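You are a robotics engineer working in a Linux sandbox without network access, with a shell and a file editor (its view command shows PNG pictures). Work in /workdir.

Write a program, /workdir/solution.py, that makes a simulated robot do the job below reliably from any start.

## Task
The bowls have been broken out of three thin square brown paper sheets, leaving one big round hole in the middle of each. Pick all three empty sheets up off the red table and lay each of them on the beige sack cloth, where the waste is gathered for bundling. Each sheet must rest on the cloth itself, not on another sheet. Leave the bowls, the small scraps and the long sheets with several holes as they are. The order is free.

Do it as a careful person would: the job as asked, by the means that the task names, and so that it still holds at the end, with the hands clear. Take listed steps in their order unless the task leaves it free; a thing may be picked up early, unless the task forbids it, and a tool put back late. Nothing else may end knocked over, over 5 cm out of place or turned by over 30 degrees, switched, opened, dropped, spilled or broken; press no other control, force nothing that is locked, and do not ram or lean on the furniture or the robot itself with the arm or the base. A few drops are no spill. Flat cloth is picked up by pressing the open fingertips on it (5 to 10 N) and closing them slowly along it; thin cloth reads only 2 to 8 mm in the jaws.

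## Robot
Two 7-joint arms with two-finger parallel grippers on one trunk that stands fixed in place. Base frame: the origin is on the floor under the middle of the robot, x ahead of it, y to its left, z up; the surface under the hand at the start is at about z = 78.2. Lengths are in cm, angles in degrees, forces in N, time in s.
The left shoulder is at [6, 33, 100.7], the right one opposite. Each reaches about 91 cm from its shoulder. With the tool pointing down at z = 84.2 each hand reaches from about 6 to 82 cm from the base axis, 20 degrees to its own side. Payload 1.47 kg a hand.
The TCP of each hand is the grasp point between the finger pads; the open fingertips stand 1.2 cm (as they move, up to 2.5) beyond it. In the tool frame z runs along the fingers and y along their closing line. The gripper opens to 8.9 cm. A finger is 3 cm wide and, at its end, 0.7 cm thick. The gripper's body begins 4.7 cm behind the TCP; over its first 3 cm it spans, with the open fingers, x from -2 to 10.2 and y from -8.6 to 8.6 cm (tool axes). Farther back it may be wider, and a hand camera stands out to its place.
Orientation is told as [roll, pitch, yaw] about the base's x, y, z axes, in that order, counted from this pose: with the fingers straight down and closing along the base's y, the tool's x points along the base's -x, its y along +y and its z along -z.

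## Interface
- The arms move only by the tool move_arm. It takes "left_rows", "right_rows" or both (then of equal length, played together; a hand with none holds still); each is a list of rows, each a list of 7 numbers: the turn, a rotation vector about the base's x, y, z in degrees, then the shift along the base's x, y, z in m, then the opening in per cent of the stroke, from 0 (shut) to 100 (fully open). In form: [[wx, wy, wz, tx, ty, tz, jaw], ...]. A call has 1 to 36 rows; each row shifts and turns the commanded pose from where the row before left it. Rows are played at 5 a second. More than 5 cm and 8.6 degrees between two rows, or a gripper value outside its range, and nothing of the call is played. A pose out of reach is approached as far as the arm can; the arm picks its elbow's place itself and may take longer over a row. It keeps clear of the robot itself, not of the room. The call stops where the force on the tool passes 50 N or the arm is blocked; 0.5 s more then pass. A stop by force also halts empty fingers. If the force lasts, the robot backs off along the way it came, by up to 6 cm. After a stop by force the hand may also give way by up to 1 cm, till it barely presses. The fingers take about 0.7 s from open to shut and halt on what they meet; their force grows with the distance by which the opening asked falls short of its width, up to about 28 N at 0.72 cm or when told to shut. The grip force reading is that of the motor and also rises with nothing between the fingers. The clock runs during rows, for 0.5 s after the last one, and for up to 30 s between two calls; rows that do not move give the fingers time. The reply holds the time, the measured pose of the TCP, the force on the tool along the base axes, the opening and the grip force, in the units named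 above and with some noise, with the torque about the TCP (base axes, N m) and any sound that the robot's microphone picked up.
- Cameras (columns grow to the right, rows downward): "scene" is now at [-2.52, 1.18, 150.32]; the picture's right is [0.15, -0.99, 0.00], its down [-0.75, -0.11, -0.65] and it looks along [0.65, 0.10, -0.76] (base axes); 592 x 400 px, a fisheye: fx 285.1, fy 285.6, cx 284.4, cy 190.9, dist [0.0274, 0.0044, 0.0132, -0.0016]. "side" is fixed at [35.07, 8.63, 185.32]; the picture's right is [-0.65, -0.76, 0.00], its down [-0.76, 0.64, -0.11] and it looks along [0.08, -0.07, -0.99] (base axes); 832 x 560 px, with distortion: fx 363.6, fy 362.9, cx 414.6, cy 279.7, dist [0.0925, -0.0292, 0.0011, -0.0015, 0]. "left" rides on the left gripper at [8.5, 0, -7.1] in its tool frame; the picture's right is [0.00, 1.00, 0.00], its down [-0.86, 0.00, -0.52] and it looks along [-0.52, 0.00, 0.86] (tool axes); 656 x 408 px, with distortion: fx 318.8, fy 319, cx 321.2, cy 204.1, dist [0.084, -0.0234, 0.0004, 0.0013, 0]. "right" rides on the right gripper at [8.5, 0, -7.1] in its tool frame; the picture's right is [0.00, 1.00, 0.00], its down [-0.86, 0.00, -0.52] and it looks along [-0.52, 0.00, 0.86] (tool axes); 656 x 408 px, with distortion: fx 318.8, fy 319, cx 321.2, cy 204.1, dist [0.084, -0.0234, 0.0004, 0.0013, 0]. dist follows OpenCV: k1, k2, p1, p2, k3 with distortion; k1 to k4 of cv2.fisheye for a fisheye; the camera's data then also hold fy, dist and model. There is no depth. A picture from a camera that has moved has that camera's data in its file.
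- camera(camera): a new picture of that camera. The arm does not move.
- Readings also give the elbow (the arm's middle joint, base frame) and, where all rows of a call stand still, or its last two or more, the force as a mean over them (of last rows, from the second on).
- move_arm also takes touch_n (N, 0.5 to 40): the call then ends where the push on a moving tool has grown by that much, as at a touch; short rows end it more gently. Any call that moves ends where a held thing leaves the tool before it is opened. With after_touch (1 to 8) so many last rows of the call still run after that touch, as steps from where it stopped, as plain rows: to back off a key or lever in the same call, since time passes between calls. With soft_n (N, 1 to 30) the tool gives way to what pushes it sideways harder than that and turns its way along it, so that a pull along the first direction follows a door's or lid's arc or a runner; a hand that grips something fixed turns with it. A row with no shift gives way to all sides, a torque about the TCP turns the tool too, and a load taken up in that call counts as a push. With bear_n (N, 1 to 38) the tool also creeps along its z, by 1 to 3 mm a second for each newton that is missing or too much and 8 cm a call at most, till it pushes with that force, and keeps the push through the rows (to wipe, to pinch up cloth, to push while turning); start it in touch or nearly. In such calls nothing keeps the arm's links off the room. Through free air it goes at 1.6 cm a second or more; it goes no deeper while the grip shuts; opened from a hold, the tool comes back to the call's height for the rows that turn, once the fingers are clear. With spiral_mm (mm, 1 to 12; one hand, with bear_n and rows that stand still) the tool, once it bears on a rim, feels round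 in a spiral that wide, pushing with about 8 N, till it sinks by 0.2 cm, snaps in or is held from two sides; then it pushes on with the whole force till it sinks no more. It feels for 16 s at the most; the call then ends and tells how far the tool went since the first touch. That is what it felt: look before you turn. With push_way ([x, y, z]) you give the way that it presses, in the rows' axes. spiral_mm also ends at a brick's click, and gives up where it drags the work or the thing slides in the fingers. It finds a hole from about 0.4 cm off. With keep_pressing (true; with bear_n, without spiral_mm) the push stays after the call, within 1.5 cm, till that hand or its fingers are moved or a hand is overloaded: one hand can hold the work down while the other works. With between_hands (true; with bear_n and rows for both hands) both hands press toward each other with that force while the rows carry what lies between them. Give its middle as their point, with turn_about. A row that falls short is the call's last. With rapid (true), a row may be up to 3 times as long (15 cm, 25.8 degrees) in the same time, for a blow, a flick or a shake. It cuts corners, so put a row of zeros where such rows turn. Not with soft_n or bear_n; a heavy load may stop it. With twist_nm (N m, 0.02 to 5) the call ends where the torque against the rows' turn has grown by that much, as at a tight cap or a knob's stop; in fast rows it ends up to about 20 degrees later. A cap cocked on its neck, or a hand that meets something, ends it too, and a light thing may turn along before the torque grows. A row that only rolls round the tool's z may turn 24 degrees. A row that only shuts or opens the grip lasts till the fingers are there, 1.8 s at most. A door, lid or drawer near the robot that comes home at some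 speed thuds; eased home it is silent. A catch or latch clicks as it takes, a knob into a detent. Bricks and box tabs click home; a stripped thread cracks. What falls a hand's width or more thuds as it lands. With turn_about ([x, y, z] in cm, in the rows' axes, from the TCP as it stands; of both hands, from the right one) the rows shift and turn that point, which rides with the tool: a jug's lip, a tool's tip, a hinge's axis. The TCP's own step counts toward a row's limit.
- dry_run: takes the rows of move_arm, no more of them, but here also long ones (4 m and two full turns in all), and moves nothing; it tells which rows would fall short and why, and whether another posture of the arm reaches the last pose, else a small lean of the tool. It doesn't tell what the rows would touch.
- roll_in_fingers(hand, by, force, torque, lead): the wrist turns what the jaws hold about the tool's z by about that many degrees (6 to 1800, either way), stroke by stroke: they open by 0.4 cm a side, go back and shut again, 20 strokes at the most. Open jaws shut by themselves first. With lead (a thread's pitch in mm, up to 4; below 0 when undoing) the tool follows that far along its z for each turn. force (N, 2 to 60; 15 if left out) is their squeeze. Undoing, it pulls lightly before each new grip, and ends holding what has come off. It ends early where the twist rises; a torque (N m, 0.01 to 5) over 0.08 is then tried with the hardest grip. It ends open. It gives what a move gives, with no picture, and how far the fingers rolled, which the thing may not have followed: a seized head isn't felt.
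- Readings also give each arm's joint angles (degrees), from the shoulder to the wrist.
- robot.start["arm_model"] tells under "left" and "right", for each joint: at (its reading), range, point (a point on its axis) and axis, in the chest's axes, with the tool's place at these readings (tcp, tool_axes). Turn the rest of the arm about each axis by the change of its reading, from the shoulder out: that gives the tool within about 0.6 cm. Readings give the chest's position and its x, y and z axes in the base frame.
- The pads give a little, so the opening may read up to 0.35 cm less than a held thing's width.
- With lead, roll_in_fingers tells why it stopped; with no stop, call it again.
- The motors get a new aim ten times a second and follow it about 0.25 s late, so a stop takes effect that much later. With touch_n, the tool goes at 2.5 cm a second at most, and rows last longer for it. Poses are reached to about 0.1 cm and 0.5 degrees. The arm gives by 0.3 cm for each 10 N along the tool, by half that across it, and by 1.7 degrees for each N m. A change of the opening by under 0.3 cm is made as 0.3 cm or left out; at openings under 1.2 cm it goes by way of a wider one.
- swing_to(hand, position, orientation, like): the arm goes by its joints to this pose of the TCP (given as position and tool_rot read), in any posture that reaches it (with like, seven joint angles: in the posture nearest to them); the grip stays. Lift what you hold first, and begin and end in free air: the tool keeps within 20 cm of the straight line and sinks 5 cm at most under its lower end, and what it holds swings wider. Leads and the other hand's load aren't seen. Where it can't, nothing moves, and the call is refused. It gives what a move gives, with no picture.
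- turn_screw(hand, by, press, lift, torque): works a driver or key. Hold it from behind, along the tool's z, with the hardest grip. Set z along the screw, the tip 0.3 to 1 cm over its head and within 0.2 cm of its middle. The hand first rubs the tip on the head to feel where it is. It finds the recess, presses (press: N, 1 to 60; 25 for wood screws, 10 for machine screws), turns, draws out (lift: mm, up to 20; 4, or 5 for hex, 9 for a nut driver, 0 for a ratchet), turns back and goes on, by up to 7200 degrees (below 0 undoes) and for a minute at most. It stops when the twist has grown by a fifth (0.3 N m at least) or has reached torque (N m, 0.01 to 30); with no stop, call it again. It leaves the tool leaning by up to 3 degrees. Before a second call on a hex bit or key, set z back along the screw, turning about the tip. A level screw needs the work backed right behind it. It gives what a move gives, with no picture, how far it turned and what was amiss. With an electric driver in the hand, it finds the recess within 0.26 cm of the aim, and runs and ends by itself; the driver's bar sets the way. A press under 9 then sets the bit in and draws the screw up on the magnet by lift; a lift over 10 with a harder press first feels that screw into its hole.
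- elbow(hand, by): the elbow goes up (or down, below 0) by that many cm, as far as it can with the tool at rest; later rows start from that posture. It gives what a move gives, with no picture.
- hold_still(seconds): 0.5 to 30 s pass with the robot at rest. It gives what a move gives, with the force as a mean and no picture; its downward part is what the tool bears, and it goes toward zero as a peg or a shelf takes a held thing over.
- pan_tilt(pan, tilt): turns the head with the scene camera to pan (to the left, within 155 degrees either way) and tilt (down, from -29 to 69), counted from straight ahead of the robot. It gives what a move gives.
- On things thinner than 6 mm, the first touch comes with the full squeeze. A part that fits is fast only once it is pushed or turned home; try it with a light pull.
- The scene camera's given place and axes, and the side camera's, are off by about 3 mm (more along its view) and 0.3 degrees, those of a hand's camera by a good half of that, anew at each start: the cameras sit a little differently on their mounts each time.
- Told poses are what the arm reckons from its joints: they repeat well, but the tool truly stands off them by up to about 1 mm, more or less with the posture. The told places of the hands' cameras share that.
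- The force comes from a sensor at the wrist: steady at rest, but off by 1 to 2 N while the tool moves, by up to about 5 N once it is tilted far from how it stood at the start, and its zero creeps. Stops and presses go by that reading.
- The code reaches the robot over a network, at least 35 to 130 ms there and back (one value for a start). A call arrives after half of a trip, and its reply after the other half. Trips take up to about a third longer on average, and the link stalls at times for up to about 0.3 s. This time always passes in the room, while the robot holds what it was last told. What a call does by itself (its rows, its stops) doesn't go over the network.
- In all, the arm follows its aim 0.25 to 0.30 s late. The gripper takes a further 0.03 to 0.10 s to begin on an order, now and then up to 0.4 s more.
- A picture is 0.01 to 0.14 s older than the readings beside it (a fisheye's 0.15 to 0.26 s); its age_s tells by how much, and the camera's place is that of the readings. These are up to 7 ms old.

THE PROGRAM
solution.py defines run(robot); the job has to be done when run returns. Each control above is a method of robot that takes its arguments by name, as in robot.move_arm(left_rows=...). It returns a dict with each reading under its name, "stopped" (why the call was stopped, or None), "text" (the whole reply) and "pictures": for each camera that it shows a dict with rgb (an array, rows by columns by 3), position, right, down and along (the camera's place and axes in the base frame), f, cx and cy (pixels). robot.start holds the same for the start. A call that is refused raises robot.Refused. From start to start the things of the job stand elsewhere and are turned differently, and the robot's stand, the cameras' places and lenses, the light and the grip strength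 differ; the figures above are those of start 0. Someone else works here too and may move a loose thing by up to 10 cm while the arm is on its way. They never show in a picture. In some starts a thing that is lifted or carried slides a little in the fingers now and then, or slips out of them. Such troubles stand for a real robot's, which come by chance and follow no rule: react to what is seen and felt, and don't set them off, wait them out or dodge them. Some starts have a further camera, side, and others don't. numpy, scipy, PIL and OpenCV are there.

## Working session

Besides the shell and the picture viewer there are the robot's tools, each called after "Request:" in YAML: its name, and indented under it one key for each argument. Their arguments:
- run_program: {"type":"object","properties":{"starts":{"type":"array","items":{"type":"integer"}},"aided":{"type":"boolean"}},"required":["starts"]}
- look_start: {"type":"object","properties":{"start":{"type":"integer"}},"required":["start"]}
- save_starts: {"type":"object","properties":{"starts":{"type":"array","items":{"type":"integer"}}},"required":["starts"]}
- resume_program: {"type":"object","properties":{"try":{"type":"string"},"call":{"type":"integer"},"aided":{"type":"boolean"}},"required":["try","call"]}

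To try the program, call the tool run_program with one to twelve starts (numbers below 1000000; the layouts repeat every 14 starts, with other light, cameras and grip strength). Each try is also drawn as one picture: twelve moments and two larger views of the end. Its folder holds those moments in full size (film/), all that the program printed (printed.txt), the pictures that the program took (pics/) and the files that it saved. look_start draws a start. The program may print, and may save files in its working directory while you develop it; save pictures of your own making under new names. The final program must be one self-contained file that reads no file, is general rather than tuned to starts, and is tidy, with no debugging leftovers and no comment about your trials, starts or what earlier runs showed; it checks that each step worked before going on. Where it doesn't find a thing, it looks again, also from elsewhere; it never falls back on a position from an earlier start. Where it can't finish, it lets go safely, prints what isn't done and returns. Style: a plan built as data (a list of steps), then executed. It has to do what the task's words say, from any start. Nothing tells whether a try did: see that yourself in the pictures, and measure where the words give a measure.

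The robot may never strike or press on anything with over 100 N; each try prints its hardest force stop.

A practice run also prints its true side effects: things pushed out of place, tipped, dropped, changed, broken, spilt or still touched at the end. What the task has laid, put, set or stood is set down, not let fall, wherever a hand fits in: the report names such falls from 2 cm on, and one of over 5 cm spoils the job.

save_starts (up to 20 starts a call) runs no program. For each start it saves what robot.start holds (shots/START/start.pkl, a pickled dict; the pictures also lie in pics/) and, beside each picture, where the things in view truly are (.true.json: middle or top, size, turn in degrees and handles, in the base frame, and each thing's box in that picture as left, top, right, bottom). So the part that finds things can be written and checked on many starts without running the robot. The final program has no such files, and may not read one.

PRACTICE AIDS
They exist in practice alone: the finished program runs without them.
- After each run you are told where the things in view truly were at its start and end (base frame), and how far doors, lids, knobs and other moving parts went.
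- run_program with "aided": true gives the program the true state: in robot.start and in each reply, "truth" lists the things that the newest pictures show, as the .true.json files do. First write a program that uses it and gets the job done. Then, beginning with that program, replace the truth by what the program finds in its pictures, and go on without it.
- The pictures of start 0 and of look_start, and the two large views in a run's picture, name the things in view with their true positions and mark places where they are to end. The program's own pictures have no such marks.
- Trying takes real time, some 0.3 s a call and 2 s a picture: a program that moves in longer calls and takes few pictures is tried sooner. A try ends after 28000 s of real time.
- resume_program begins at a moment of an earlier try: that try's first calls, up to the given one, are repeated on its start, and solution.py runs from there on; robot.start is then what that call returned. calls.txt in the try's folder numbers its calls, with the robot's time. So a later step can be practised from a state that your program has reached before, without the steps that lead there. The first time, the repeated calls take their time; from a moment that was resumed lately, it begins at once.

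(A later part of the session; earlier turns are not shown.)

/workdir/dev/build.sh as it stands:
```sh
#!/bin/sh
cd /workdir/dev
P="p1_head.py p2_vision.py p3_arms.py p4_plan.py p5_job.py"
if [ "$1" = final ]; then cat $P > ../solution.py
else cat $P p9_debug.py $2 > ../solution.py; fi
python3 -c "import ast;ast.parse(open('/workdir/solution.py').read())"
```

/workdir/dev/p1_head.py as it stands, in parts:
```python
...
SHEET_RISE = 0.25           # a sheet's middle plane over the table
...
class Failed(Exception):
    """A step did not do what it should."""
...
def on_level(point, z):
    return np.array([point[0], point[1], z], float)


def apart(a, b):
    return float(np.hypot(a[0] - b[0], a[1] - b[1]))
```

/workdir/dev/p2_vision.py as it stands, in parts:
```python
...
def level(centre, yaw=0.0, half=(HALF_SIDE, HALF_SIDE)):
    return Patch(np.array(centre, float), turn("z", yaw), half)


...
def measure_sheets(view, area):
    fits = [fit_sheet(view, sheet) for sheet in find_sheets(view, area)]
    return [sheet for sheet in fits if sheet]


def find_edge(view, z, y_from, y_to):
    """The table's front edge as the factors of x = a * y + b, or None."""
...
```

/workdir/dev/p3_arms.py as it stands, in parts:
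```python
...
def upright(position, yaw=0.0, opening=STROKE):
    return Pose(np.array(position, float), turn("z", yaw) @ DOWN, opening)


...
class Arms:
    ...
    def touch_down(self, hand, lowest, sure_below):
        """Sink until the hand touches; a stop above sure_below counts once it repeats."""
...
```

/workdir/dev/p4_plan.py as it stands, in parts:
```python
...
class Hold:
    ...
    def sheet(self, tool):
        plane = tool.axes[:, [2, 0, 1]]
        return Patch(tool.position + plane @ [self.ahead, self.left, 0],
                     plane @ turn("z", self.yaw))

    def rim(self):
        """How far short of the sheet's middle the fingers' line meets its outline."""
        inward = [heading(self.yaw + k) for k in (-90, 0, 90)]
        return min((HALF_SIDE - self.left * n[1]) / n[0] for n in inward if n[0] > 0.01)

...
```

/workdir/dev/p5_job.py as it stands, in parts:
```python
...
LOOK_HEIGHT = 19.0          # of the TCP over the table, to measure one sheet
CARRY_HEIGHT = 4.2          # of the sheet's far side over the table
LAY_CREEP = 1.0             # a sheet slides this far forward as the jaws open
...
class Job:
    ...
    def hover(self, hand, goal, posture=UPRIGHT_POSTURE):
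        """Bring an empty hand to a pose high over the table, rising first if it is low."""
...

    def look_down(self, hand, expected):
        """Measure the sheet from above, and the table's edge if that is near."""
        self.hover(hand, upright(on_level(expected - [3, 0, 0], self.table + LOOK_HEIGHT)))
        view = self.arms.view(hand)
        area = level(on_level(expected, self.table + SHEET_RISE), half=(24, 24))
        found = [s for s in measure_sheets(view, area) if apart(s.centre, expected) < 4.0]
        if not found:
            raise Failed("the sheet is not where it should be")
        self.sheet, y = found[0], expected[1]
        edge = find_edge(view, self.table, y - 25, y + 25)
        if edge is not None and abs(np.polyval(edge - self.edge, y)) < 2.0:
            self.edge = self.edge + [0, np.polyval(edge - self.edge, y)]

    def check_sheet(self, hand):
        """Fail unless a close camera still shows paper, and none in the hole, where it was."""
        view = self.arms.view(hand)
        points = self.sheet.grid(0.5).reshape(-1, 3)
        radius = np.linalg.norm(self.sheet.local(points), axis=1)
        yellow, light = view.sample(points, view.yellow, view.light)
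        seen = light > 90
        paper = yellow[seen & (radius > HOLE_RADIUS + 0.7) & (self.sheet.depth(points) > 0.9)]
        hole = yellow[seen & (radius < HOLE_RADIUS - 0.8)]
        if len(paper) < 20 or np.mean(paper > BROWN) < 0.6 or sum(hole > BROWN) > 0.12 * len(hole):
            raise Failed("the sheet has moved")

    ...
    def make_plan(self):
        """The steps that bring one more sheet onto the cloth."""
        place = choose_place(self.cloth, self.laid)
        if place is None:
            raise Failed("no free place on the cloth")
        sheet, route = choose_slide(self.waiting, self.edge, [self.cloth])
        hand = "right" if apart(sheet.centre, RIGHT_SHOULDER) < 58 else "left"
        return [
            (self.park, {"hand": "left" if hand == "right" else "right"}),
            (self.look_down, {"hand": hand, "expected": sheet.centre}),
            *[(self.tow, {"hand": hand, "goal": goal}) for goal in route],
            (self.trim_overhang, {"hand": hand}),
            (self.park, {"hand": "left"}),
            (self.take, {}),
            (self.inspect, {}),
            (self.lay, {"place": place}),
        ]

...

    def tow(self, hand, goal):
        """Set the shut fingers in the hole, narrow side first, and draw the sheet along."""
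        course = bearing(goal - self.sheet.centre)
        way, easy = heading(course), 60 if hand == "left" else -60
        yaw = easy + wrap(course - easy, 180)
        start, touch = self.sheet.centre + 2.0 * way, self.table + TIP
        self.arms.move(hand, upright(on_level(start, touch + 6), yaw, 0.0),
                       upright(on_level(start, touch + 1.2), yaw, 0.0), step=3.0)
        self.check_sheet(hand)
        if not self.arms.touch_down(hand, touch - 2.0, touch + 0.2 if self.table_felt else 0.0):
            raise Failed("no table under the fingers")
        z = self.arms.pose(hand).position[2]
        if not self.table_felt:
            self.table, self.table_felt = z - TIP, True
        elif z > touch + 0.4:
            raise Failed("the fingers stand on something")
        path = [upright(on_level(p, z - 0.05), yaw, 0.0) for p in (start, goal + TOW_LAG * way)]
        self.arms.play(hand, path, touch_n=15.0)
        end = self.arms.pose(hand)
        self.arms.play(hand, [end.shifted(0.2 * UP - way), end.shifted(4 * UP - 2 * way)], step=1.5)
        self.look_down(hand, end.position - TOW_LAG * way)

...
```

```bash
cd /workdir/dev; python3 - <<'EOF'
s=open('p5_job.py').read()
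a=s.index('    def look_down(self'); b=s.index('    def check_sheet(self')
s=s[:a]+'''    def look_down(self, hand, expected):
        """Measure the sheet, at or on its way to a place, and the table's edge if that is near."""
        self.hover(hand, upright(on_level(expected - [3, 0, 0], self.table + LOOK_HEIGHT)))
        view = self.arms.view(hand)
        area = level(on_level(expected, self.table + SHEET_RISE), half=(32, 32))
        trail = np.linspace(self.sheet.centre, expected, 12)
        found = [sheet for sheet in measure_sheets(view, area)
                 if min(apart(sheet.centre, spot) for spot in trail) < 4.0]
        if not found:
            raise Failed("the sheet is not where it should be")
        self.sheet, y = found[0], expected[1]
        edge = find_edge(view, self.table, y - 25, y + 25)
        if edge is not None and abs(np.polyval(edge - self.edge, y)) < 2.0:
            self.edge = self.edge + [0, np.polyval(edge - self.edge, y)]
        if apart(self.sheet.centre, expected) > 6.0:
            self.look_down(hand, self.sheet.centre)

'''+s[b:]
s=s.replace('''            (self.look_down, {"hand": hand, "expected": sheet.centre}),
            *[(self.tow, {"hand": hand, "goal": goal}) for goal in route],
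''','''            (self.locate, {"hand": hand, "sheet": sheet}),
            *[(self.slide, {"hand": hand, "goal": goal}) for goal in route],
''')
s=s.replace('''    def tow(self, hand, goal):''','''    def locate(self, hand, sheet):
        self.sheet = sheet
        self.look_down(hand, sheet.centre)

    def slide(self, hand, goal):
        """Bring the sheet to a place in short tows, as the fingers may ride over its rim."""
        for _ in range(8):
            distance = apart(self.sheet.centre, goal)
            if distance < 2.0:
                return
            self.tow(hand, self.sheet.centre + (goal - self.sheet.centre) / np.ceil(distance / LEG))
        raise Failed("the sheet does not follow the fingers")

    def tow(self, hand, goal):''')
s=s.replace('''        self.check_sheet(hand)
        if not self.arms.touch_down(hand, touch - 2.0, touch + 0.2 if self.table_felt else 0.0):
            raise Failed("no table under the fingers")
''','''        if not self.arms.touch_down(hand, touch - 2.0, touch + 0.2 if self.table_felt else 0.0):
            raise Failed("no table under the fingers")
        self.check_sheet(hand)
''')
s=s.replace('''CARRY_HEIGHT = 4.2''','''LEG = 24.0                  # the longest single tow
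CARRY_HEIGHT = 4.2''')
open('p5_job.py','w').write(s)
EOF
./build.sh
cat > sm.sh <<'EOF'
#!/bin/sh
# short summary of runs: sm.sh PREFIX
for d in /workdir/runs/$1*; do echo "== $(basename $d)"; grep -E 'Looking|REFUSED|While|heard|Not done|All three|survey|tow |take|inspect|left the|blocked|passed' $d/printed.txt | awk '!s[$0]++' | sed -E 's/ dry=[0-9]+//; s/ t0//g; s/waiting.*gaps/gaps/; s/ \[\] ->  ?/ /' | cut -c1-${2:-170}; done
EOF
chmod +x sm.sh
```

```text
(no output)
```

Request:
run_program:
  starts: [4,5,6,7,8]
  aided: true

```text
start 4: the program ran to its end; ended at 256 s after 136 calls; force stops 0; side effects: none; picture: runs/018_start4/film.png
truly, at the start (base frame, cm): pressed paper sheet middle [40.3, 27.3, 78.5], turned 98.0 degrees; sack cloth middle [80.7, -30.9, 79.0], its own corners [[69.3, 0.0, 78.3], [54.2, -44.8, 78.5], [91.3, -62.5, 79.4], [107.5, -14.9, 78.8]], 94% lying open; pressed paper sheet middle [39.5, -6.9, 78.4], turned -90.0 degrees; pressed paper sheet middle [43.5, -27.5, 78.5], turned -86.0 degrees; paper offcut middle [61.3, 16.8, 78.7], turned -89.0 degrees; paper offcut middle [60.2, 22.3, 78.5], turned -90.0 degrees; paper offcut middle [64.6, 14.4, 78.5], turned -86.0 degrees; long paper trimming middle [63.6, 21.0, 79.2], its own corners [[56.8, 26.6, 79.0], [60.0, 22.0, 79.6], [71.0, 16.0, 78.5], [57.9, 27.5, 78.9]], 100% lying open; paper offcut middle [65.1, 18.7, 78.7], turned -90.0 degrees; paper offcut middle [62.4, 23.0, 78.7], turned -90.0 degrees; paper offcut middle [63.4, 22.4, 78.9], turned -89.0 degrees; paper offcut middle [62.0, 26.6, 80.9], turned -99.0 degrees; paper offcut middle [70.4, 21.3, 80.6], turned -90.0 degrees; paper offcut middle [61.6, 27.9, 78.4], turned -90.0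 degrees; long paper trimming middle [74.6, 27.7, 81.6], its own corners [[73.2, 34.4, 80.7], [70.4, 23.7, 81.7], [76.2, 22.4, 82.0], [75.9, 31.2, 81.4]], 100% lying open; foil paper bowl middle [70.9, 31.2, 79.9], turned -60.0 degrees
truly, at the end (base frame, cm): pressed paper sheet middle [86.4, -46.5, 79.9], turned 73.0 degrees; sack cloth middle [80.5, -31.0, 78.8], its own corners [[69.8, 0.3, 78.3], [53.6, -45.8, 78.5], [91.2, -62.5, 79.2], [107.8, -15.0, 78.8]], 96% lying open; pressed paper sheet middle [65.1, -39.1, 80.4], turned -105.0 degrees; pressed paper sheet middle [74.8, -15.7, 80.0], turned -109.0 degrees; kitchen scale tare button middle [34.4, 63.5, 80.1], slid to -0.0 (shut 0.0, open 0.2); kitchen scale middle [43.0, 69.0, 79.1], turned -90.0 degrees
truly, parts that move: kitchen scale tare button slides from 0 (shut) to 2 (open) mm: -0 at the start, -0 to -0 on the way, -0 at the end
                                                                                                                                                                                                                                                                                                                                                                                                                                                                                                                                                                                                                                                                                                                                                                                                                                                                                                                                                                                                                                                                                                                                                                                                                                                                                                                                                                                                                                                                                                                                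                                                                                                                                                                                                                                                                                                                                                                                                                                                                                                                                                                                                                                                                                                                                                                                                                                                                                                                                                                                                                  
All three sheets lie on the cloth, side by side.

start 5: the program ran to its end; ended at 256 s after 139 calls; force stops 0; side effects: none; picture: runs/018_start5/film.png
truly, at the start (base frame, cm): pressed paper sheet middle [35.9, 25.0, 78.5], turned -97.0 degrees; sack cloth middle [75.7, -25.9, 79.0], its own corners [[64.3, 5.0, 78.3], [49.2, -39.8, 78.5], [86.3, -57.5, 79.4], [102.5, -9.9, 78.8]], 94% lying open; pressed paper sheet middle [35.5, -4.7, 78.4], turned -122.0 degrees; pressed paper sheet middle [36.8, -33.9, 78.5], turned 168.0 degrees; paper offcut middle [56.3, 21.8, 78.7], turned -89.0 degrees; paper offcut middle [59.6, 19.4, 78.5], turned -86.0 degrees; paper offcut middle [60.1, 23.7, 78.7], turned -90.0 degrees; paper offcut middle [55.2, 27.3, 78.5], turned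 -90.0 degrees; long paper trimming middle [58.6, 26.0, 79.2], its own corners [[51.8, 31.6, 79.0], [55.0, 27.0, 79.6], [66.0, 21.0, 78.5], [52.9, 32.5, 78.9]], 100% lying open; mobile phone middle [71.7, -62.8, 78.6], turned -114.0 degrees; paper offcut middle [58.4, 27.4, 78.9], turned -89.0 degrees; paper offcut middle [57.4, 28.0, 78.7], turned -90.0 degrees; paper offcut middle [57.0, 31.6, 80.9], turned -99.0 degrees
truly, at the end (base frame, cm): pressed paper sheet middle [81.0, -41.5, 79.9], turned -109.0 degrees; sack cloth middle [75.5, -26.0, 78.8], its own corners [[64.7, 5.3, 78.3], [48.4, -40.7, 78.4], [86.2, -57.5, 79.1], [102.7, -10.0, 78.8]], 96% lying open; pressed paper sheet middle [59.1, -37.4, 80.3], turned 159.0 degrees; pressed paper sheet middle [69.2, -11.4, 80.0], turned 159.0 degrees; kitchen scale tare button middle [29.4, 68.5, 80.1], slid to -0.0 (shut 0.0, open 0.2); kitchen scale middle [38.0, 74.0, 79.1], turned -90.0 degrees
truly, parts that move: kitchen scale tare button slides from 0 (shut) to 2 (open) mm: -0 at the start, -0 to -0 on the way, -0 at the end
                                                                                                                                                                                                                                                                                                                                                                                                                                                                                                                                                                                                                                                                                                                                                                                                                                                                                                                                                                                                                                                                                                                                                                                                                                                                                                                                 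                                                                                                                                                                                                                                                                                                                                                                                                                                                                                                                                                                                                                                                                                                                                                                                                                                                                                                                                                                                                                                                                                                                                                                              
Looking again: the sheet has moved
All three sheets lie on the cloth, side by side.

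start 6: the program ran to its end; ended at 276 s after 144 calls; force stops 0; side effects: none; picture: runs/018_start6/film.png
truly, at the start (base frame, cm): pressed paper sheet middle [39.3, 20.0, 78.5], turned -90.0 degrees; sack cloth middle [80.7, -25.9, 79.0], its own corners [[69.3, 5.0, 78.3], [54.2, -39.8, 78.5], [91.3, -57.5, 79.4], [107.5, -9.9, 78.8]], 94% lying open; pressed paper sheet middle [37.8, -4.3, 78.4], turned 171.0 degrees; pressed paper sheet middle [39.2, -41.3, 78.5], turned 170.0 degrees; paper offcut middle [61.3, 21.8, 78.7], turned -89.0 degrees; paper offcut middle [64.6, 19.4, 78.5], turned -86.0 degrees; paper offcut middle [60.2, 27.3, 78.5], turned -90.0 degrees; paper offcut middle [65.1, 23.7, 78.7], turned -90.0 degrees; long paper trimming middle [63.6, 26.0, 79.2], its own corners [[56.8, 31.6, 79.0], [60.0, 27.0, 79.6], [71.0, 21.0, 78.5], [57.9, 32.5, 78.9]], 100% lying open; paper offcut middle [62.4, 28.0, 78.7], turned -90.0 degrees; paper offcut middle [63.4, 27.4, 78.9], turned -89.0 degrees; paper offcut middle [62.0, 31.6, 80.9], turned -99.0 degrees; paper offcut middle [70.4, 26.3, 80.6], turned -90.0 degrees; paper offcut middle [61.6, 32.9, 78.4], turned -90.0 degrees
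truly, at the end (base frame, cm): pressed paper sheet middle [86.0, -41.6, 79.8], turned -109.0 degrees; sack cloth middle [80.5, -25.9, 78.8], its own corners [[69.8, 5.4, 78.3], [53.3, -40.6, 78.4], [91.0, -57.5, 79.0], [107.7, -10.0, 78.8]], 96% lying open; pressed paper sheet middle [64.6, -37.1, 80.3], turned 160.0 degrees; pressed paper sheet middle [74.3, -10.7, 80.0], turned 159.0 degrees; kitchen scale tare button middle [34.4, 68.5, 80.1], slid to -0.0 (shut 0.0, open 0.2); kitchen scale middle [43.0, 74.0, 79.1], turned -90.0 degrees
truly, parts that move: kitchen scale tare button slides from 0 (shut) to 2 (open) mm: -0 at the start, -0 to -0 on the way, -0 at the end
                                                                                                                                                                                                                                                                                                                                                                                                                                                                                                                                                                                                                                                                                                                                                                                                                                                                                                                                                                                                                                                                                                                                                                                                                                                                                                                                                                                                                                                                                                                                                                                                                                                                                                                                                                            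                                                                                                                                                                                                                                                                                                                                                                                                                                                                                                                                                                                                                                                                                                                                                                      
All three sheets lie on the cloth, side by side.

start 7: the program ran to its end; ended at 291 s after 152 calls; force stops 0; side effects: none; picture: runs/018_start7/film.png
truly, at the start (base frame, cm): pressed paper sheet middle [37.8, 30.3, 78.5], turned -31.0 degrees; sack cloth middle [80.7, -30.9, 79.0], its own corners [[69.3, 0.0, 78.3], [54.2, -44.8, 78.5], [91.3, -62.5, 79.4], [107.5, -14.9, 78.8]], 94% lying open; pressed paper sheet middle [38.7, -10.1, 78.4], turned -152.0 degrees; pressed paper sheet middle [42.8, -42.8, 78.5], turned 78.0 degrees; paper offcut middle [61.3, 16.8, 78.7], turned -89.0 degrees; paper offcut middle [64.6, 14.4, 78.5], turned -86.0 degrees; paper offcut middle [60.2, 22.3, 78.5], turned -90.0 degrees; paper offcut middle [65.1, 18.7, 78.7], turned -90.0 degrees; long paper trimming middle [63.6, 21.0, 79.2], its own corners [[56.8, 26.6, 79.0], [60.0, 22.0, 79.6], [71.0, 16.0, 78.5], [57.9, 27.5, 78.9]], 100% lying open; paper offcut middle [62.4, 23.0, 78.7], turned -90.0 degrees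; paper offcut middle [63.4, 22.4, 78.9], turned -89.0 degrees; paper offcut middle [62.0, 26.6, 80.9], turned -99.0 degrees; paper offcut middle [61.6, 27.9, 78.4], turned -90.0 degrees; paper offcut middle [70.4, 21.3, 80.6], turned -90.0 degrees; long paper trimming middle [74.6, 27.7, 81.6], its own corners [[73.2, 34.4, 80.7], [70.4, 23.7, 81.7], [76.2, 22.4, 82.0], [75.9, 31.2, 81.4]], 100% lying open; foil paper bowl middle [70.9, 31.2, 79.9], turned -60.0 degrees
truly, at the end (base frame, cm): pressed paper sheet middle [87.2, -46.1, 79.7], turned -110.0 degrees; sack cloth middle [80.6, -30.9, 78.8], its own corners [[69.9, 0.4, 78.3], [53.5, -45.8, 78.5], [91.3, -62.4, 79.0], [107.8, -14.8, 78.8]], 97% lying open; pressed paper sheet middle [66.0, -38.8, 80.3], turned 164.0 degrees; pressed paper sheet middle [74.5, -15.3, 80.0], turned 70.0 degrees; kitchen scale tare button middle [34.4, 63.5, 80.1], slid to -0.0 (shut 0.0, open 0.2); kitchen scale middle [43.0, 69.0, 79.1], turned -90.0 degrees
truly, parts that move: kitchen scale tare button slides from 0 (shut) to 2 (open) mm: -0 at the start, -0 to -0 on the way, -0 at the end
                                                                                                                                                                                                                                                                                                                                                                                                                                                                                                                                                                                                                                                                                                                                                                                                                                                                                                                                                                                                                                                                                                                                                                                                                                                                                 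                                                                                                                                                                                                                                                                                                                                                                                                                                                                                                                                                                                                                                                                                                                                                                                                                                                                                                                                                                                                                                                                                                                                                                                                                                                                 
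All three sheets lie on the cloth, side by side.

start 8: the program ran to its end; ended at 271 s after 144 calls; force stops 0; side effects: none; picture: runs/018_start8/film.png
truly, at the start (base frame, cm): pressed paper sheet middle [33.6, 22.9, 78.5], turned -158.0 degrees; sack cloth middle [75.7, -25.9, 79.0], its own corners [[64.3, 5.0, 78.3], [49.2, -39.8, 78.5], [86.3, -57.5, 79.4], [102.5, -9.9, 78.8]], 94% lying open; pressed paper sheet middle [37.2, -1.9, 78.4], turned 74.0 degrees; pressed paper sheet middle [36.2, -37.8, 78.5], turned 14.0 degrees; mobile phone middle [71.7, -62.8, 78.6], turned -114.0 degrees; paper offcut middle [56.3, 21.8, 78.7], turned -89.0 degrees; paper offcut middle [59.6, 19.4, 78.5], turned -86.0 degrees; paper offcut middle [60.1, 23.7, 78.7], turned -90.0 degrees; paper offcut middle [55.2, 27.3, 78.5], turned -90.0 degrees; long paper trimming middle [58.6, 26.0, 79.2], its own corners [[51.8, 31.6, 79.0], [55.0, 27.0, 79.6], [66.0, 21.0, 78.5], [52.9, 32.5, 78.9]], 100% lying open; large carrier bag middle [37.5, -75.7, 78.2], its own corners [[25.5, -60.0, 78.2], [25.5, -92.0, 78.2], [49.5, -92.0, 78.2], [49.5, -60.0, 78.4]], 100% lying open; paper offcut middle [58.4, 27.4, 78.9], turned -89.0 degrees; paper offcut middle [57.4, 28.0, 78.7], turned -90.0 degrees; earphone cord middle [70.7, -72.5, 78.3]; paper offcut middle [57.0, 31.6, 80.9], turned -99.0 degrees; paper offcut middle [65.4, 26.3, 80.6], turned -90.0 degrees
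truly, at the end (base frame, cm): pressed paper sheet middle [80.4, -41.1, 80.0], turned 162.0 degrees; sack cloth middle [75.6, -26.0, 78.8], its own corners [[64.7, 5.2, 78.3], [48.7, -40.6, 78.5], [86.3, -57.5, 79.1], [102.7, -9.9, 78.8]], 96% lying open; pressed paper sheet middle [59.3, -37.1, 80.4], turned 72.0 degrees; pressed paper sheet middle [68.8, -11.0, 80.1], turned -19.0 degrees; kitchen scale tare button middle [29.4, 68.5, 80.1], slid to -0.0 (shut 0.0, open 0.2); kitchen scale middle [38.0, 74.0, 79.1], turned -90.0 degrees
truly, parts that move: kitchen scale tare button slides from 0 (shut) to 2 (open) mm: -0 at the start, -0 to -0 on the way, -0 at the end
                                                                                                                                                                                                                                                                                                                                                                                                                                                                                                                                                                                                                                                                                                                                                                                                                                                                                                                                                                                                                                                                                                                                                                                                                                                                                                                                                                                                                                                                                                                                                                                                                                                                                                                                                                               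                                                                                                                                                                                                                                                                                                                                                                                                                                                                                                                                                                                                                                                                                                                                                                   
All three sheets lie on the cloth, side by side.
```

```bash
cd /workdir; dev/sm.sh 018 | grep -v 'tow \|take' | cut -c1-200 | sed -E 's/laid \[.*gaps/gaps/'; grep -B3 -A2 'Looking' runs/018_start5/printed.txt | head -8 | cut -c1-200
```

```text
== 018_start4
  11.2 survey gaps [] margins []
  56.0 inspect H(9.5,0.2,-0)P(45.7,2.2,84.4 y-0 t15)
  83.6 survey gaps [] margins [0.5]
 146.9 inspect H(9.4,-0.0,-7)P(45.8,2.0,84.4 y-7 t15)
 171.7 survey gaps [4.3] margins [-0.8, 0.1]
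 231.3 inspect H(9.2,-0.1,-3)P(45.7,2.0,84.5 y-2 t15)
 255.5 survey gaps [8.7, 7.2, 4.5] margins [0.2, -0.0, -1.1]
All three sheets lie on the cloth, side by side.
== 018_start5
  15.2 survey gaps [] margins []
Looking again: the sheet has moved
  32.6 survey gaps [] margins []
  75.6 inspect H(9.8,0.2,-19)P(40.6,2.0,84.5 y-19 t15)
 101.8 survey gaps [] margins [0.1]
 140.2 inspect H(10.5,0.4,24)P(40.8,2.6,84.3 y24 t15)
 167.0 survey gaps [3.5] margins [-0.7, 0.4]
 230.4 inspect H(9.4,0.5,-0)P(40.7,2.4,84.3 y-0 t15)
 255.8 survey gaps [7.1, 9.0, 2.9] margins [0.4, 0.8, -0.3]
All three sheets lie on the cloth, side by side.
== 018_start6
  11.1 survey gaps [] margins []
  51.6 inspect H(9.3,0.2,-1)P(45.8,2.2,84.3 y-1 t15)
  78.7 survey gaps [] margins [0.1]
 120.0 inspect H(9.2,0.0,-5)P(45.6,1.9,84.4 y-5 t15)
 146.2 survey gaps [3.4] margins [0.2, -0.1]
 251.7 inspect H(9.3,0.2,1)P(45.7,2.2,84.4 y1 t15)
 276.0 survey gaps [7.9, 9.9, 3.1] margins [0.2, 0.5, 0.3]
All three sheets lie on the cloth, side by side.
== 018_start7
  10.5 survey gaps [] margins []
  92.5 inspect H(11.5,0.6,33)P(46.3,2.6,84.3 y33 t15)
 119.5 survey gaps [] margins [0.4]
 162.1 inspect H(9.2,0.0,-1)P(45.6,1.8,84.5 y-1 t15)
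 188.1 survey gaps [4.5] margins [-0.0, -0.3]
 266.9 inspect H(9.5,-0.2,-11)P(45.7,1.7,84.4 y-11 t15)
 290.8 survey gaps [7.2, 7.0, 4.4] margins [-0.3, -0.6, 0.0]
All three sheets lie on the cloth, side by side.
== 018_start8
  15.3 survey gaps [] margins []
  65.1 inspect H(9.1,0.2,2)P(40.6,2.1,84.5 y2 t15)
  93.3 survey gaps [] margins [1.1]
 131.5 inspect H(9.8,0.1,-16)P(40.6,2.0,84.4 y-16 t15)
 155.8 survey gaps [3.0] margins [-0.5, 1.3]
 246.5 inspect H(9.7,0.0,-10)P(40.7,1.9,84.4 y-10 t15)
 270.9 survey gaps [9.5, 7.1, 2.9] margins [-0.3, -0.4, 1.5]
All three sheets lie on the cloth, side by side.
      . 24.0 l [34.3, 24.04, 80.77] [-0.2, -0.3, 33.4] F[-0.1, 0.1, 0.9] w0.0 q[70, -26, -59, 161, -38, 39, -102] touch ['[39.3, 21.1, 78.5] -97.0 0']
      . 25.0 l [34.33, 24.03, 80.78] [-0.2, -0.4, 33.4] F[0.2, -0.1, 0.6] w0.0 q[70, -26, -59, 161, -38, 39, -102] touch ['[39.4, 21.1, 78.5] -97.0 0']
      TRUTH left [((35.5, -4.7, 78.4), -122.0, 0), ((36.8, -33.9, 78.5), 168.0, 0), ((39.4, 21.1, 78.5), -97.0, 0)] [[75.7, -25.9, 79.0]]
Looking again: the sheet has moved
      . 26.4 l [34.35, 24.01, 93.22] [-0.4, -0.2, 33.4] F[0.0, 0.0, -0.3] w8.84 q[65, -45, -42, 151, -31, 68, -102]  ['[39.4, 21.1, 78.5] -97.0 0']
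      . 28.8 lS [18.0, 60.06, 107.97] [-0.1, -0.2, 0.2] F[0.2, 0.1, 0.0] w8.84 q[47, -88, -35, 122, -52, 133, -175]  
--
 255.8 survey [] ->  laid [P(69.0,-11.6,80.0 y-21 t0) P(80.6,-41.4,80.0 y-16 t0) P(59.2,-37.0,80.0 y-25 t0)] waiting [] cloth P(75.4,-26.3,78.7 y-21 t0 h20.5,25.2) edge [0.0, 24.36] gaps [7.1, 9.0, 2.
```

View /workdir/runs/018_start8/film.png

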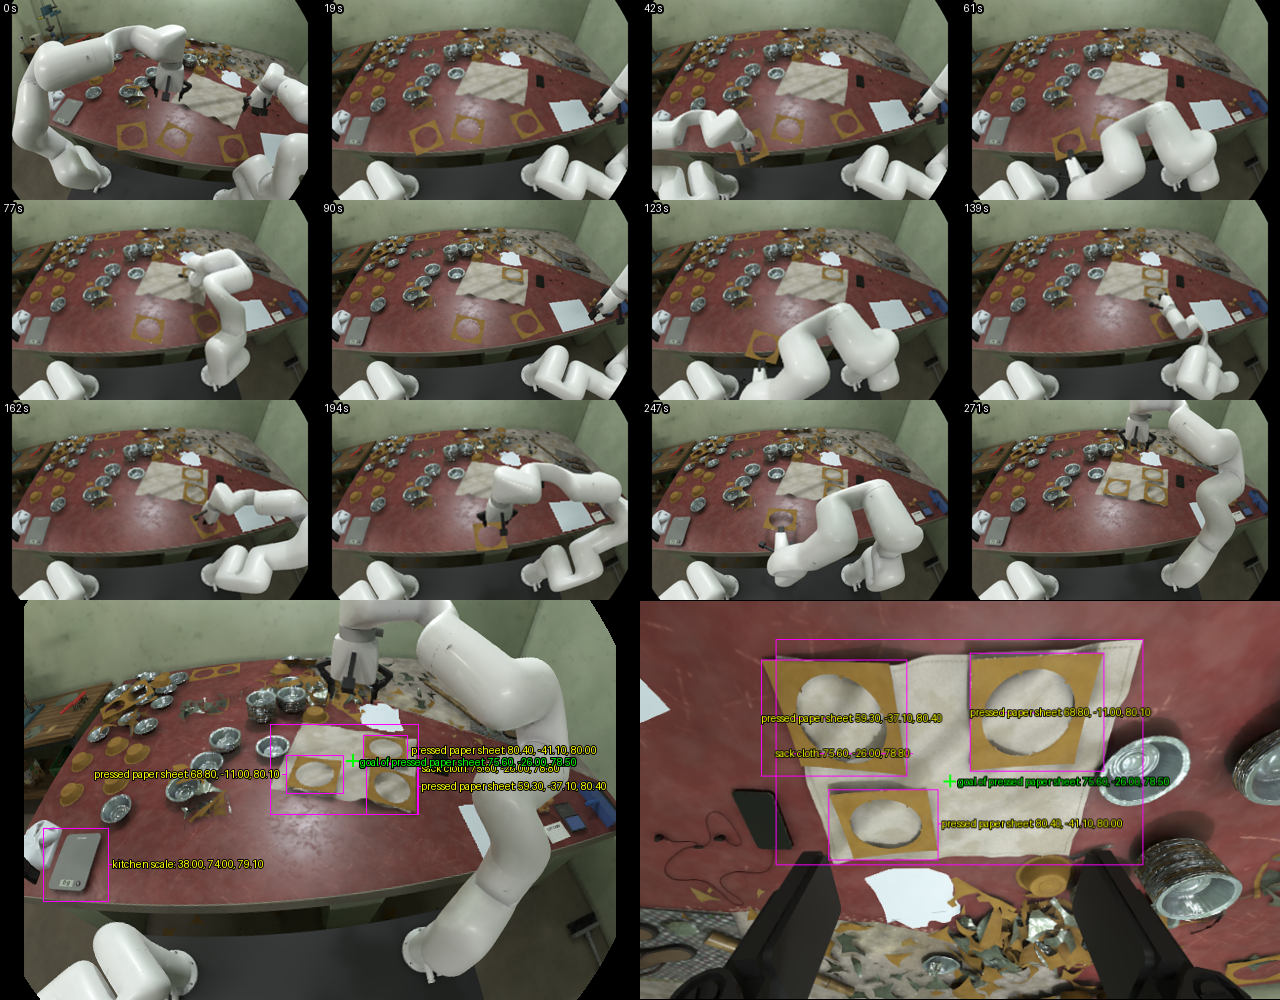

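```bash
cd /workdir/dev; cat > layerr.py <<'EOF'
import re,glob,sys,numpy as np
for d in sorted(sum((glob.glob(f'/workdir/runs/{p}*') for p in sys.argv[1:]),[])):
    L=open(d+'/printed.txt').read().split('\n'); out=[]
    for i,l in enumerate(L):
        m=re.search(r' lay \[P\(([-\d.]+),([-\d.]+),[-\d.]+ y([-\d]+)',l)
        if not m: continue
        x,y,yaw=map(float,m.groups())
        t=next((k for k in L[i:] if 'TRUTH' in k),None)
        if not t: continue
        S=[(float(a),float(b),float(c)) for a,b,c in re.findall(r'\(\(([-\d.]+), ([-\d.]+), [-\d.]+\), ([-\d.]+)',t)]
        s=min(S,key=lambda s:np.hypot(s[0]-x,s[1]-y)); a=np.radians(yaw); dx,dy=s[0]-x,s[1]-y
        h=next(k for k in L[i::-1] if 'inspect' in k); hy=re.search(r'H\([^)]*,([-\d]+)\)',h).group(1)
        out.append(f'{dx*np.cos(a)+dy*np.sin(a):5.1f},{-dx*np.sin(a)+dy*np.cos(a):5.1f},{(s[2]-yaw+45)%90-45:3.0f} (h{hy:>3})')
    print(d.split('/')[-1].ljust(14),' | '.join(out))
EOF
python3 layerr.py 016 018
```

```text
016_start1      -1.0, -1.0,  6 (h-12) |  -0.5, -0.1,  2 (h -8) |  -0.3, -0.2,  0 (h  3)
016_start2      -0.4,  0.2,  2 (h -4) |  -1.3, -0.0,  2 (h -7) |  -0.6,  0.3,  1 (h -1)
016_start3      -0.6, -0.3,  4 (h  4) |   0.0,  0.0,  0 (h 14) |   0.2, -0.2,  1 (h 18)
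016_start4      -0.4, -0.0,  2 (h -4)
018_start4      -0.4, -0.0,  2 (h -0) |  -0.9, -0.1,  4 (h -7) |  -0.5,  0.1,  2 (h -3)
018_start5      -0.4, -0.3,  1 (h-19) |  -0.7, -0.8,  0 (h 24) |  -0.4, -0.6, -1 (h -0)
018_start6      -0.1, -0.7,  1 (h -1) |  -0.7, -0.5,  0 (h -5) |  -0.5, -0.3,  0 (h  1)
018_start7       0.3, -0.1,  0 (h 33) |  -0.4, -0.3,  3 (h -1) |  -0.7, -0.3,  1 (h-11)
018_start8      -0.4, -0.3,  1 (h  2) |  -0.5, -0.3,  2 (h-16) |  -0.6, -0.4,  1 (h-10)
```

Request:
run_program:
  starts: [9,10,11,12,13]
  aided: true

```text
start 9: the program ran to its end; ended at 271 s after 144 calls; force stops 0; side effects: none; picture: runs/019_start9/film.png
truly, at the start (base frame, cm): pressed paper sheet middle [39.5, 17.0, 78.5], turned 91.0 degrees; sack cloth middle [80.7, -30.9, 79.0], its own corners [[69.3, 0.1, 78.3], [54.2, -44.8, 78.5], [91.3, -62.5, 79.4], [107.5, -14.9, 78.8]], 94% lying open; pressed paper sheet middle [39.5, -6.9, 78.4], turned -90.0 degrees; pressed paper sheet middle [36.6, -33.6, 78.5], turned 94.0 degrees; paper offcut middle [61.3, 16.8, 78.7], turned -89.0 degrees; paper offcut middle [64.6, 14.5, 78.5], turned -86.0 degrees; paper offcut middle [65.1, 18.7, 78.7], turned -90.0 degrees; long paper trimming middle [63.6, 21.0, 79.2], its own corners [[56.8, 26.6, 79.0], [60.0, 22.0, 79.6], [71.0, 16.0, 78.5], [57.9, 27.5, 78.9]], 100% lying open; paper offcut middle [60.2, 22.3, 78.5], turned -90.0 degrees; paper offcut middle [63.4, 22.4, 78.9], turned -89.0 degrees; paper offcut middle [62.3, 23.0, 78.7], turned -90.0 degrees; paper offcut middle [62.0, 26.6, 80.9], turned -99.0 degrees; paper offcut middle [70.4, 21.3, 80.6], turned -90.0 degrees; paper offcut middle [61.6, 27.9, 78.4], turned -90.0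 degrees; long paper trimming middle [74.6, 27.7, 81.6], its own corners [[73.1, 34.4, 80.7], [70.4, 23.7, 81.7], [76.2, 22.4, 82.0], [75.9, 31.3, 81.4]], 100% lying open; foil paper bowl middle [70.9, 31.2, 79.9], turned -60.0 degrees
truly, at the end (base frame, cm): pressed paper sheet middle [86.4, -46.5, 79.9], turned 71.0 degrees; sack cloth middle [80.6, -30.9, 78.8], its own corners [[69.8, 0.4, 78.3], [53.6, -45.8, 78.5], [91.3, -62.4, 79.2], [107.8, -14.9, 78.8]], 96% lying open; pressed paper sheet middle [64.6, -39.1, 80.5], turned -106.0 degrees; pressed paper sheet middle [75.3, -15.7, 80.0], turned 70.0 degrees; kitchen scale middle [43.0, 69.0, 79.1], turned -90.0 degrees
                                                                                                                                                                                                                                                                                                                                                                                                                                                                                                                                                                                                                                                                                                                                                                                                                                                                                                                                                                                                                                                                                                                                                                                                                                                                                                                                                                                                                                                                                                                                                                                                                                                                                                                                                                     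                                                                                                                                                                                                                                                                                                                                                                                                                                                                                                                                                                                                                                                                                                                                                                             
All three sheets lie on the cloth, side by side.

start 10: the program ran to its end; ended at 322 s after 194 calls; force stops 0; side effects: none; picture: runs/019_start10/film.png
truly, at the start (base frame, cm): pressed paper sheet middle [33.9, 34.1, 78.5], turned -123.0 degrees; sack cloth middle [75.7, -25.9, 79.0], its own corners [[64.3, 5.0, 78.3], [49.2, -39.8, 78.5], [86.3, -57.5, 79.4], [102.5, -9.9, 78.8]], 94% lying open; pressed paper sheet middle [38.9, 4.2, 78.4], turned 179.0 degrees; pressed paper sheet middle [39.1, -34.7, 78.5], turned -177.0 degrees; paper offcut middle [56.3, 21.8, 78.7], turned -89.0 degrees; paper offcut middle [59.6, 19.4, 78.5], turned -86.0 degrees; paper offcut middle [60.1, 23.7, 78.7], turned -90.0 degrees; paper offcut middle [55.2, 27.3, 78.5], turned -90.0 degrees; long paper trimming middle [58.6, 26.0, 79.2], its own corners [[51.8, 31.6, 79.0], [55.0, 27.0, 79.6], [66.0, 21.0, 78.5], [52.9, 32.5, 78.9]], 100% lying open; paper offcut middle [58.4, 27.4, 78.9], turned -89.0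 degrees; paper offcut middle [57.4, 28.0, 78.7], turned -90.0 degrees; paper offcut middle [57.0, 31.6, 80.9], turned -99.0 degrees; paper offcut middle [65.4, 26.3, 80.6], turned -90.0 degrees; paper offcut middle [56.6, 32.9, 78.4], turned -90.0 degrees
truly, at the end (base frame, cm): pressed paper sheet middle [59.2, -33.5, 79.7], turned 156.0 degrees; sack cloth middle [75.1, -25.4, 78.8], its own corners [[65.1, 6.1, 78.3], [47.4, -39.5, 78.5], [84.6, -57.3, 78.9], [102.7, -10.3, 78.8]], 96% lying open; pressed paper sheet middle [80.3, -41.9, 80.0], turned 162.0 degrees; pressed paper sheet middle [58.2, -35.8, 80.0], turned 153.0 degrees; kitchen scale tare button middle [29.4, 68.5, 80.1], slid to -0.0 (shut 0.0, open 0.2); kitchen scale middle [38.0, 74.0, 79.1], turned -90.0 degrees
truly, parts that move: kitchen scale tare button slides from 0 (shut) to 2 (open) mm: -0 at the start, -0 to -0 on the way, -0 at the end
                                                                                                                                                                                                                                                                                                                                                                                                                                                                                                                                                                                                                                                                                                                                                                                                                                                                                                                                                                                                                                                                                                                                                                                                                                                                                                                                                                                                                                                                                                            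                                                                                                                                                                                                                                                                                                                                                                                                                                                                                                                                                                                                                                                                                                                                                                                                                                                                    
Looking again: a sheet is not to be seen
Looking again: a sheet is not to be seen
Looking again: a sheet is not to be seen
Looking again: a sheet is not to be seen
Not done: only 2 of 3 sheets lie on the cloth.

start 11: the program ran to its end; ended at 286 s after 144 calls; force stops 0; side effects: none; picture: runs/019_start11/film.png
truly, at the start (base frame, cm): pressed paper sheet middle [37.4, 37.6, 78.5], turned -16.0 degrees; sack cloth middle [80.7, -25.9, 79.0], its own corners [[69.3, 5.0, 78.3], [54.2, -39.8, 78.5], [91.3, -57.5, 79.4], [107.5, -9.9, 78.8]], 94% lying open; pressed paper sheet middle [39.0, 4.4, 78.4], turned 147.0 degrees; pressed paper sheet middle [41.0, -35.1, 78.5], turned -116.0 degrees; paper offcut middle [61.3, 21.8, 78.7], turned -89.0 degrees; paper offcut middle [60.2, 27.3, 78.5], turned -90.0 degrees; paper offcut middle [64.6, 19.4, 78.5], turned -86.0 degrees; long paper trimming middle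 [63.6, 26.0, 79.2], its own corners [[56.8, 31.6, 79.0], [60.0, 27.0, 79.6], [71.0, 21.0, 78.5], [57.9, 32.5, 78.9]], 100% lying open; paper offcut middle [65.1, 23.7, 78.7], turned -90.0 degrees; paper offcut middle [62.4, 28.0, 78.7], turned -90.0 degrees; paper offcut middle [63.4, 27.4, 78.9], turned -89.0 degrees; paper offcut middle [62.0, 31.6, 80.9], turned -99.0 degrees; paper offcut middle [61.6, 32.9, 78.4], turned -90.0 degrees; paper offcut middle [70.4, 26.3, 80.6], turned -90.0 degrees; foil paper bowl middle [70.9, 36.2, 79.9], turned -60.0 degrees; long paper trimming middle [74.6, 32.7, 81.6], its own corners [[73.2, 39.4, 80.7], [70.4, 28.7, 81.7], [76.2, 27.4, 82.0], [75.9, 36.2, 81.4]], 100% lying open
truly, at the end (base frame, cm): pressed paper sheet middle [63.8, -36.1, 80.2], turned -18.0 degrees; sack cloth middle [80.5, -25.9, 78.8], its own corners [[69.7, 5.3, 78.3], [53.3, -40.9, 78.5], [91.2, -57.5, 78.9], [107.7, -9.8, 78.8]], 97% lying open; pressed paper sheet middle [86.9, -41.1, 79.7], turned 76.0 degrees; pressed paper sheet middle [73.6, -10.2, 80.0], turned 158.0 degrees; kitchen scale tare button middle [34.4, 68.5, 80.1], slid to -0.0 (shut 0.0, open 0.2); kitchen scale middle [43.0, 74.0, 79.1], turned -90.0 degrees
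truly, parts that move: kitchen scale tare button slides from 0 (shut) to 2 (open) mm: -0 at the start, -0 to -0 on the way, -0 at the end
                                                                                                                                                                                                                                                                                                                                                                                                                                                                                                                                                                                                                                                                                                                                                                                                                                                                                                                                                                                                                                                                                                                                                                                                                                                                                                                                                                                                                                                                                                                                                                                                                                                                                                                                                                                                                                                                                                                                                                                                                                                                                                                                                                                                                                                                                                                                                     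                                                                                                                                                                                             
All three sheets lie on the cloth, side by side.

start 12: the program ran to its end; ended at 312 s after 162 calls; force stops 0; side effects: none; picture: runs/019_start12/film.png
truly, at the start (base frame, cm): pressed paper sheet middle [41.3, 24.5, 78.5], turned 14.0 degrees; sack cloth middle [80.7, -30.9, 79.0], its own corners [[69.3, 0.1, 78.3], [54.2, -44.8, 78.5], [91.3, -62.5, 79.4], [107.5, -14.9, 78.8]], 94% lying open; pressed paper sheet middle [41.0, -12.9, 78.4], turned 25.0 degrees; pressed paper sheet middle [37.8, -50.3, 78.5], turned -106.0 degrees; paper offcut middle [61.3, 16.8, 78.7], turned -89.0 degrees; paper offcut middle [64.6, 14.5, 78.5], turned -86.0 degrees; paper offcut middle [65.1, 18.7, 78.7], turned -90.0 degrees; paper offcut middle [60.2, 22.3, 78.5], turned -90.0 degrees; long paper trimming middle [63.6, 21.0, 79.2], its own corners [[56.8, 26.6, 79.0], [60.0, 22.0, 79.6], [71.0, 16.0, 78.5], [57.9, 27.5, 78.9]], 100% lying open; paper offcut middle [63.4, 22.4, 78.9], turned -89.0 degrees; paper offcut middle [62.3, 23.0, 78.7], turned -90.0 degrees; paper offcut middle [62.0, 26.6, 80.9], turned -99.0 degrees; paper offcut middle [70.4, 21.3, 80.6], turned -90.0 degrees; paper offcut middle [61.6, 27.9, 78.4], turned -90.0 degrees; long paper trimming middle [74.6, 27.7, 81.6], its own corners [[73.1, 34.4, 80.7], [70.4, 23.7, 81.7], [76.2, 22.4, 82.0], [75.9, 31.3, 81.4]], 100% lying open; foil paper bowl middle [70.9, 31.2, 79.9], turned -60.0 degrees
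truly, at the end (base frame, cm): pressed paper sheet middle [86.5, -46.3, 79.9], turned -17.0 degrees; sack cloth middle [80.5, -31.0, 78.8], its own corners [[69.7, 0.2, 78.3], [53.5, -45.8, 78.5], [91.3, -62.4, 79.1], [107.7, -14.9, 78.8]], 96% lying open; pressed paper sheet middle [64.5, -41.9, 80.4], turned -18.0 degrees; pressed paper sheet middle [74.8, -16.1, 80.0], turned -108.0 degrees; kitchen scale tare button middle [34.4, 63.5, 80.1], slid to -0.0 (shut 0.0, open 0.2); kitchen scale middle [43.0, 69.0, 79.1], turned -90.0 degrees
truly, parts that move: kitchen scale tare button slides from 0 (shut) to 2 (open) mm: -0 at the start, -0 to -0 on the way, -0 at the end
                                                                                                                                                                                                                                                                                                                                                                                                                                                                                                                                                                                                                                                                                                                                                                                                                                                                                                                                                                                                                                                                                                                                                                                                                                                                                                                                                                                                                                                                                                                                                                                                                                                                                                                                                                            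                                                                                                                                                                                                                                                                                                                                                                                                                                                                                                                                                                                                                                                                                                                                   
Looking again: the sheet has moved
All three sheets lie on the cloth, side by side.

start 13: the program ran to its end; ended at 253 s after 136 calls; force stops 0; side effects: none; picture: runs/019_start13/film.png
truly, at the start (base frame, cm): pressed paper sheet middle [35.5, 29.2, 78.5], turned 103.0 degrees; sack cloth middle [75.7, -30.9, 79.0], its own corners [[64.3, 0.0, 78.3], [49.2, -44.8, 78.5], [86.3, -62.5, 79.4], [102.5, -14.9, 78.8]], 94% lying open; pressed paper sheet middle [33.7, 3.0, 78.4], turned 123.0 degrees; pressed paper sheet middle [32.3, -32.2, 78.5], turned 75.0 degrees; paper offcut middle [56.3, 16.8, 78.7], turned -89.0 degrees; paper offcut middle [59.6, 14.4, 78.5], turned -86.0 degrees; paper offcut middle [55.2, 22.3, 78.5], turned -90.0 degrees; paper offcut middle [60.1, 18.7, 78.7], turned -90.0 degrees; long paper trimming middle [58.6, 21.0, 79.2], its own corners [[51.8, 26.6, 79.0], [55.0, 22.0, 79.6], [66.0, 16.0, 78.5], [52.9, 27.5, 78.9]], 100% lying open; paper offcut middle [57.4, 23.0, 78.7], turned -90.0 degrees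; paper offcut middle [58.4, 22.4, 78.9], turned -89.0 degrees; paper offcut middle [57.0, 26.6, 80.9], turned -99.0 degrees; paper offcut middle [65.4, 21.3, 80.6], turned -90.0 degrees; paper offcut middle [56.6, 27.9, 78.4], turned -90.0 degrees
truly, at the end (base frame, cm): pressed paper sheet middle [60.9, -38.7, 80.4], turned 72.0 degrees; sack cloth middle [75.5, -30.9, 78.8], its own corners [[64.9, 0.4, 78.3], [48.4, -45.6, 78.5], [86.1, -62.5, 79.0], [102.8, -14.9, 78.8]], 96% lying open; pressed paper sheet middle [82.1, -46.4, 79.8], turned 72.0 degrees; pressed paper sheet middle [70.1, -15.2, 80.0], turned 71.0 degrees; kitchen scale tare button middle [29.4, 63.5, 80.1], slid to -0.0 (shut 0.0, open 0.2); kitchen scale middle [38.0, 69.0, 79.1], turned -90.0 degrees
truly, parts that move: kitchen scale tare button slides from 0 (shut) to 2 (open) mm: -0 at the start, -0 to -0 on the way, -0 at the end
                                                                                                                                                                                                                                                                                                                                                                                                                                                                                                                                                                                                                                                                                                                                                                                                                                                                                                                                                                                                                                                                                                                                                                                                                                                                                                                                                                                                                                                                                                                       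                                                                                                                                                                                                                                                                                                                                                                                                                                                                                                                                                                                                                                                                                                                                                                                                                                                                                                                                                                                                                           
All three sheets lie on the cloth, side by side.
```

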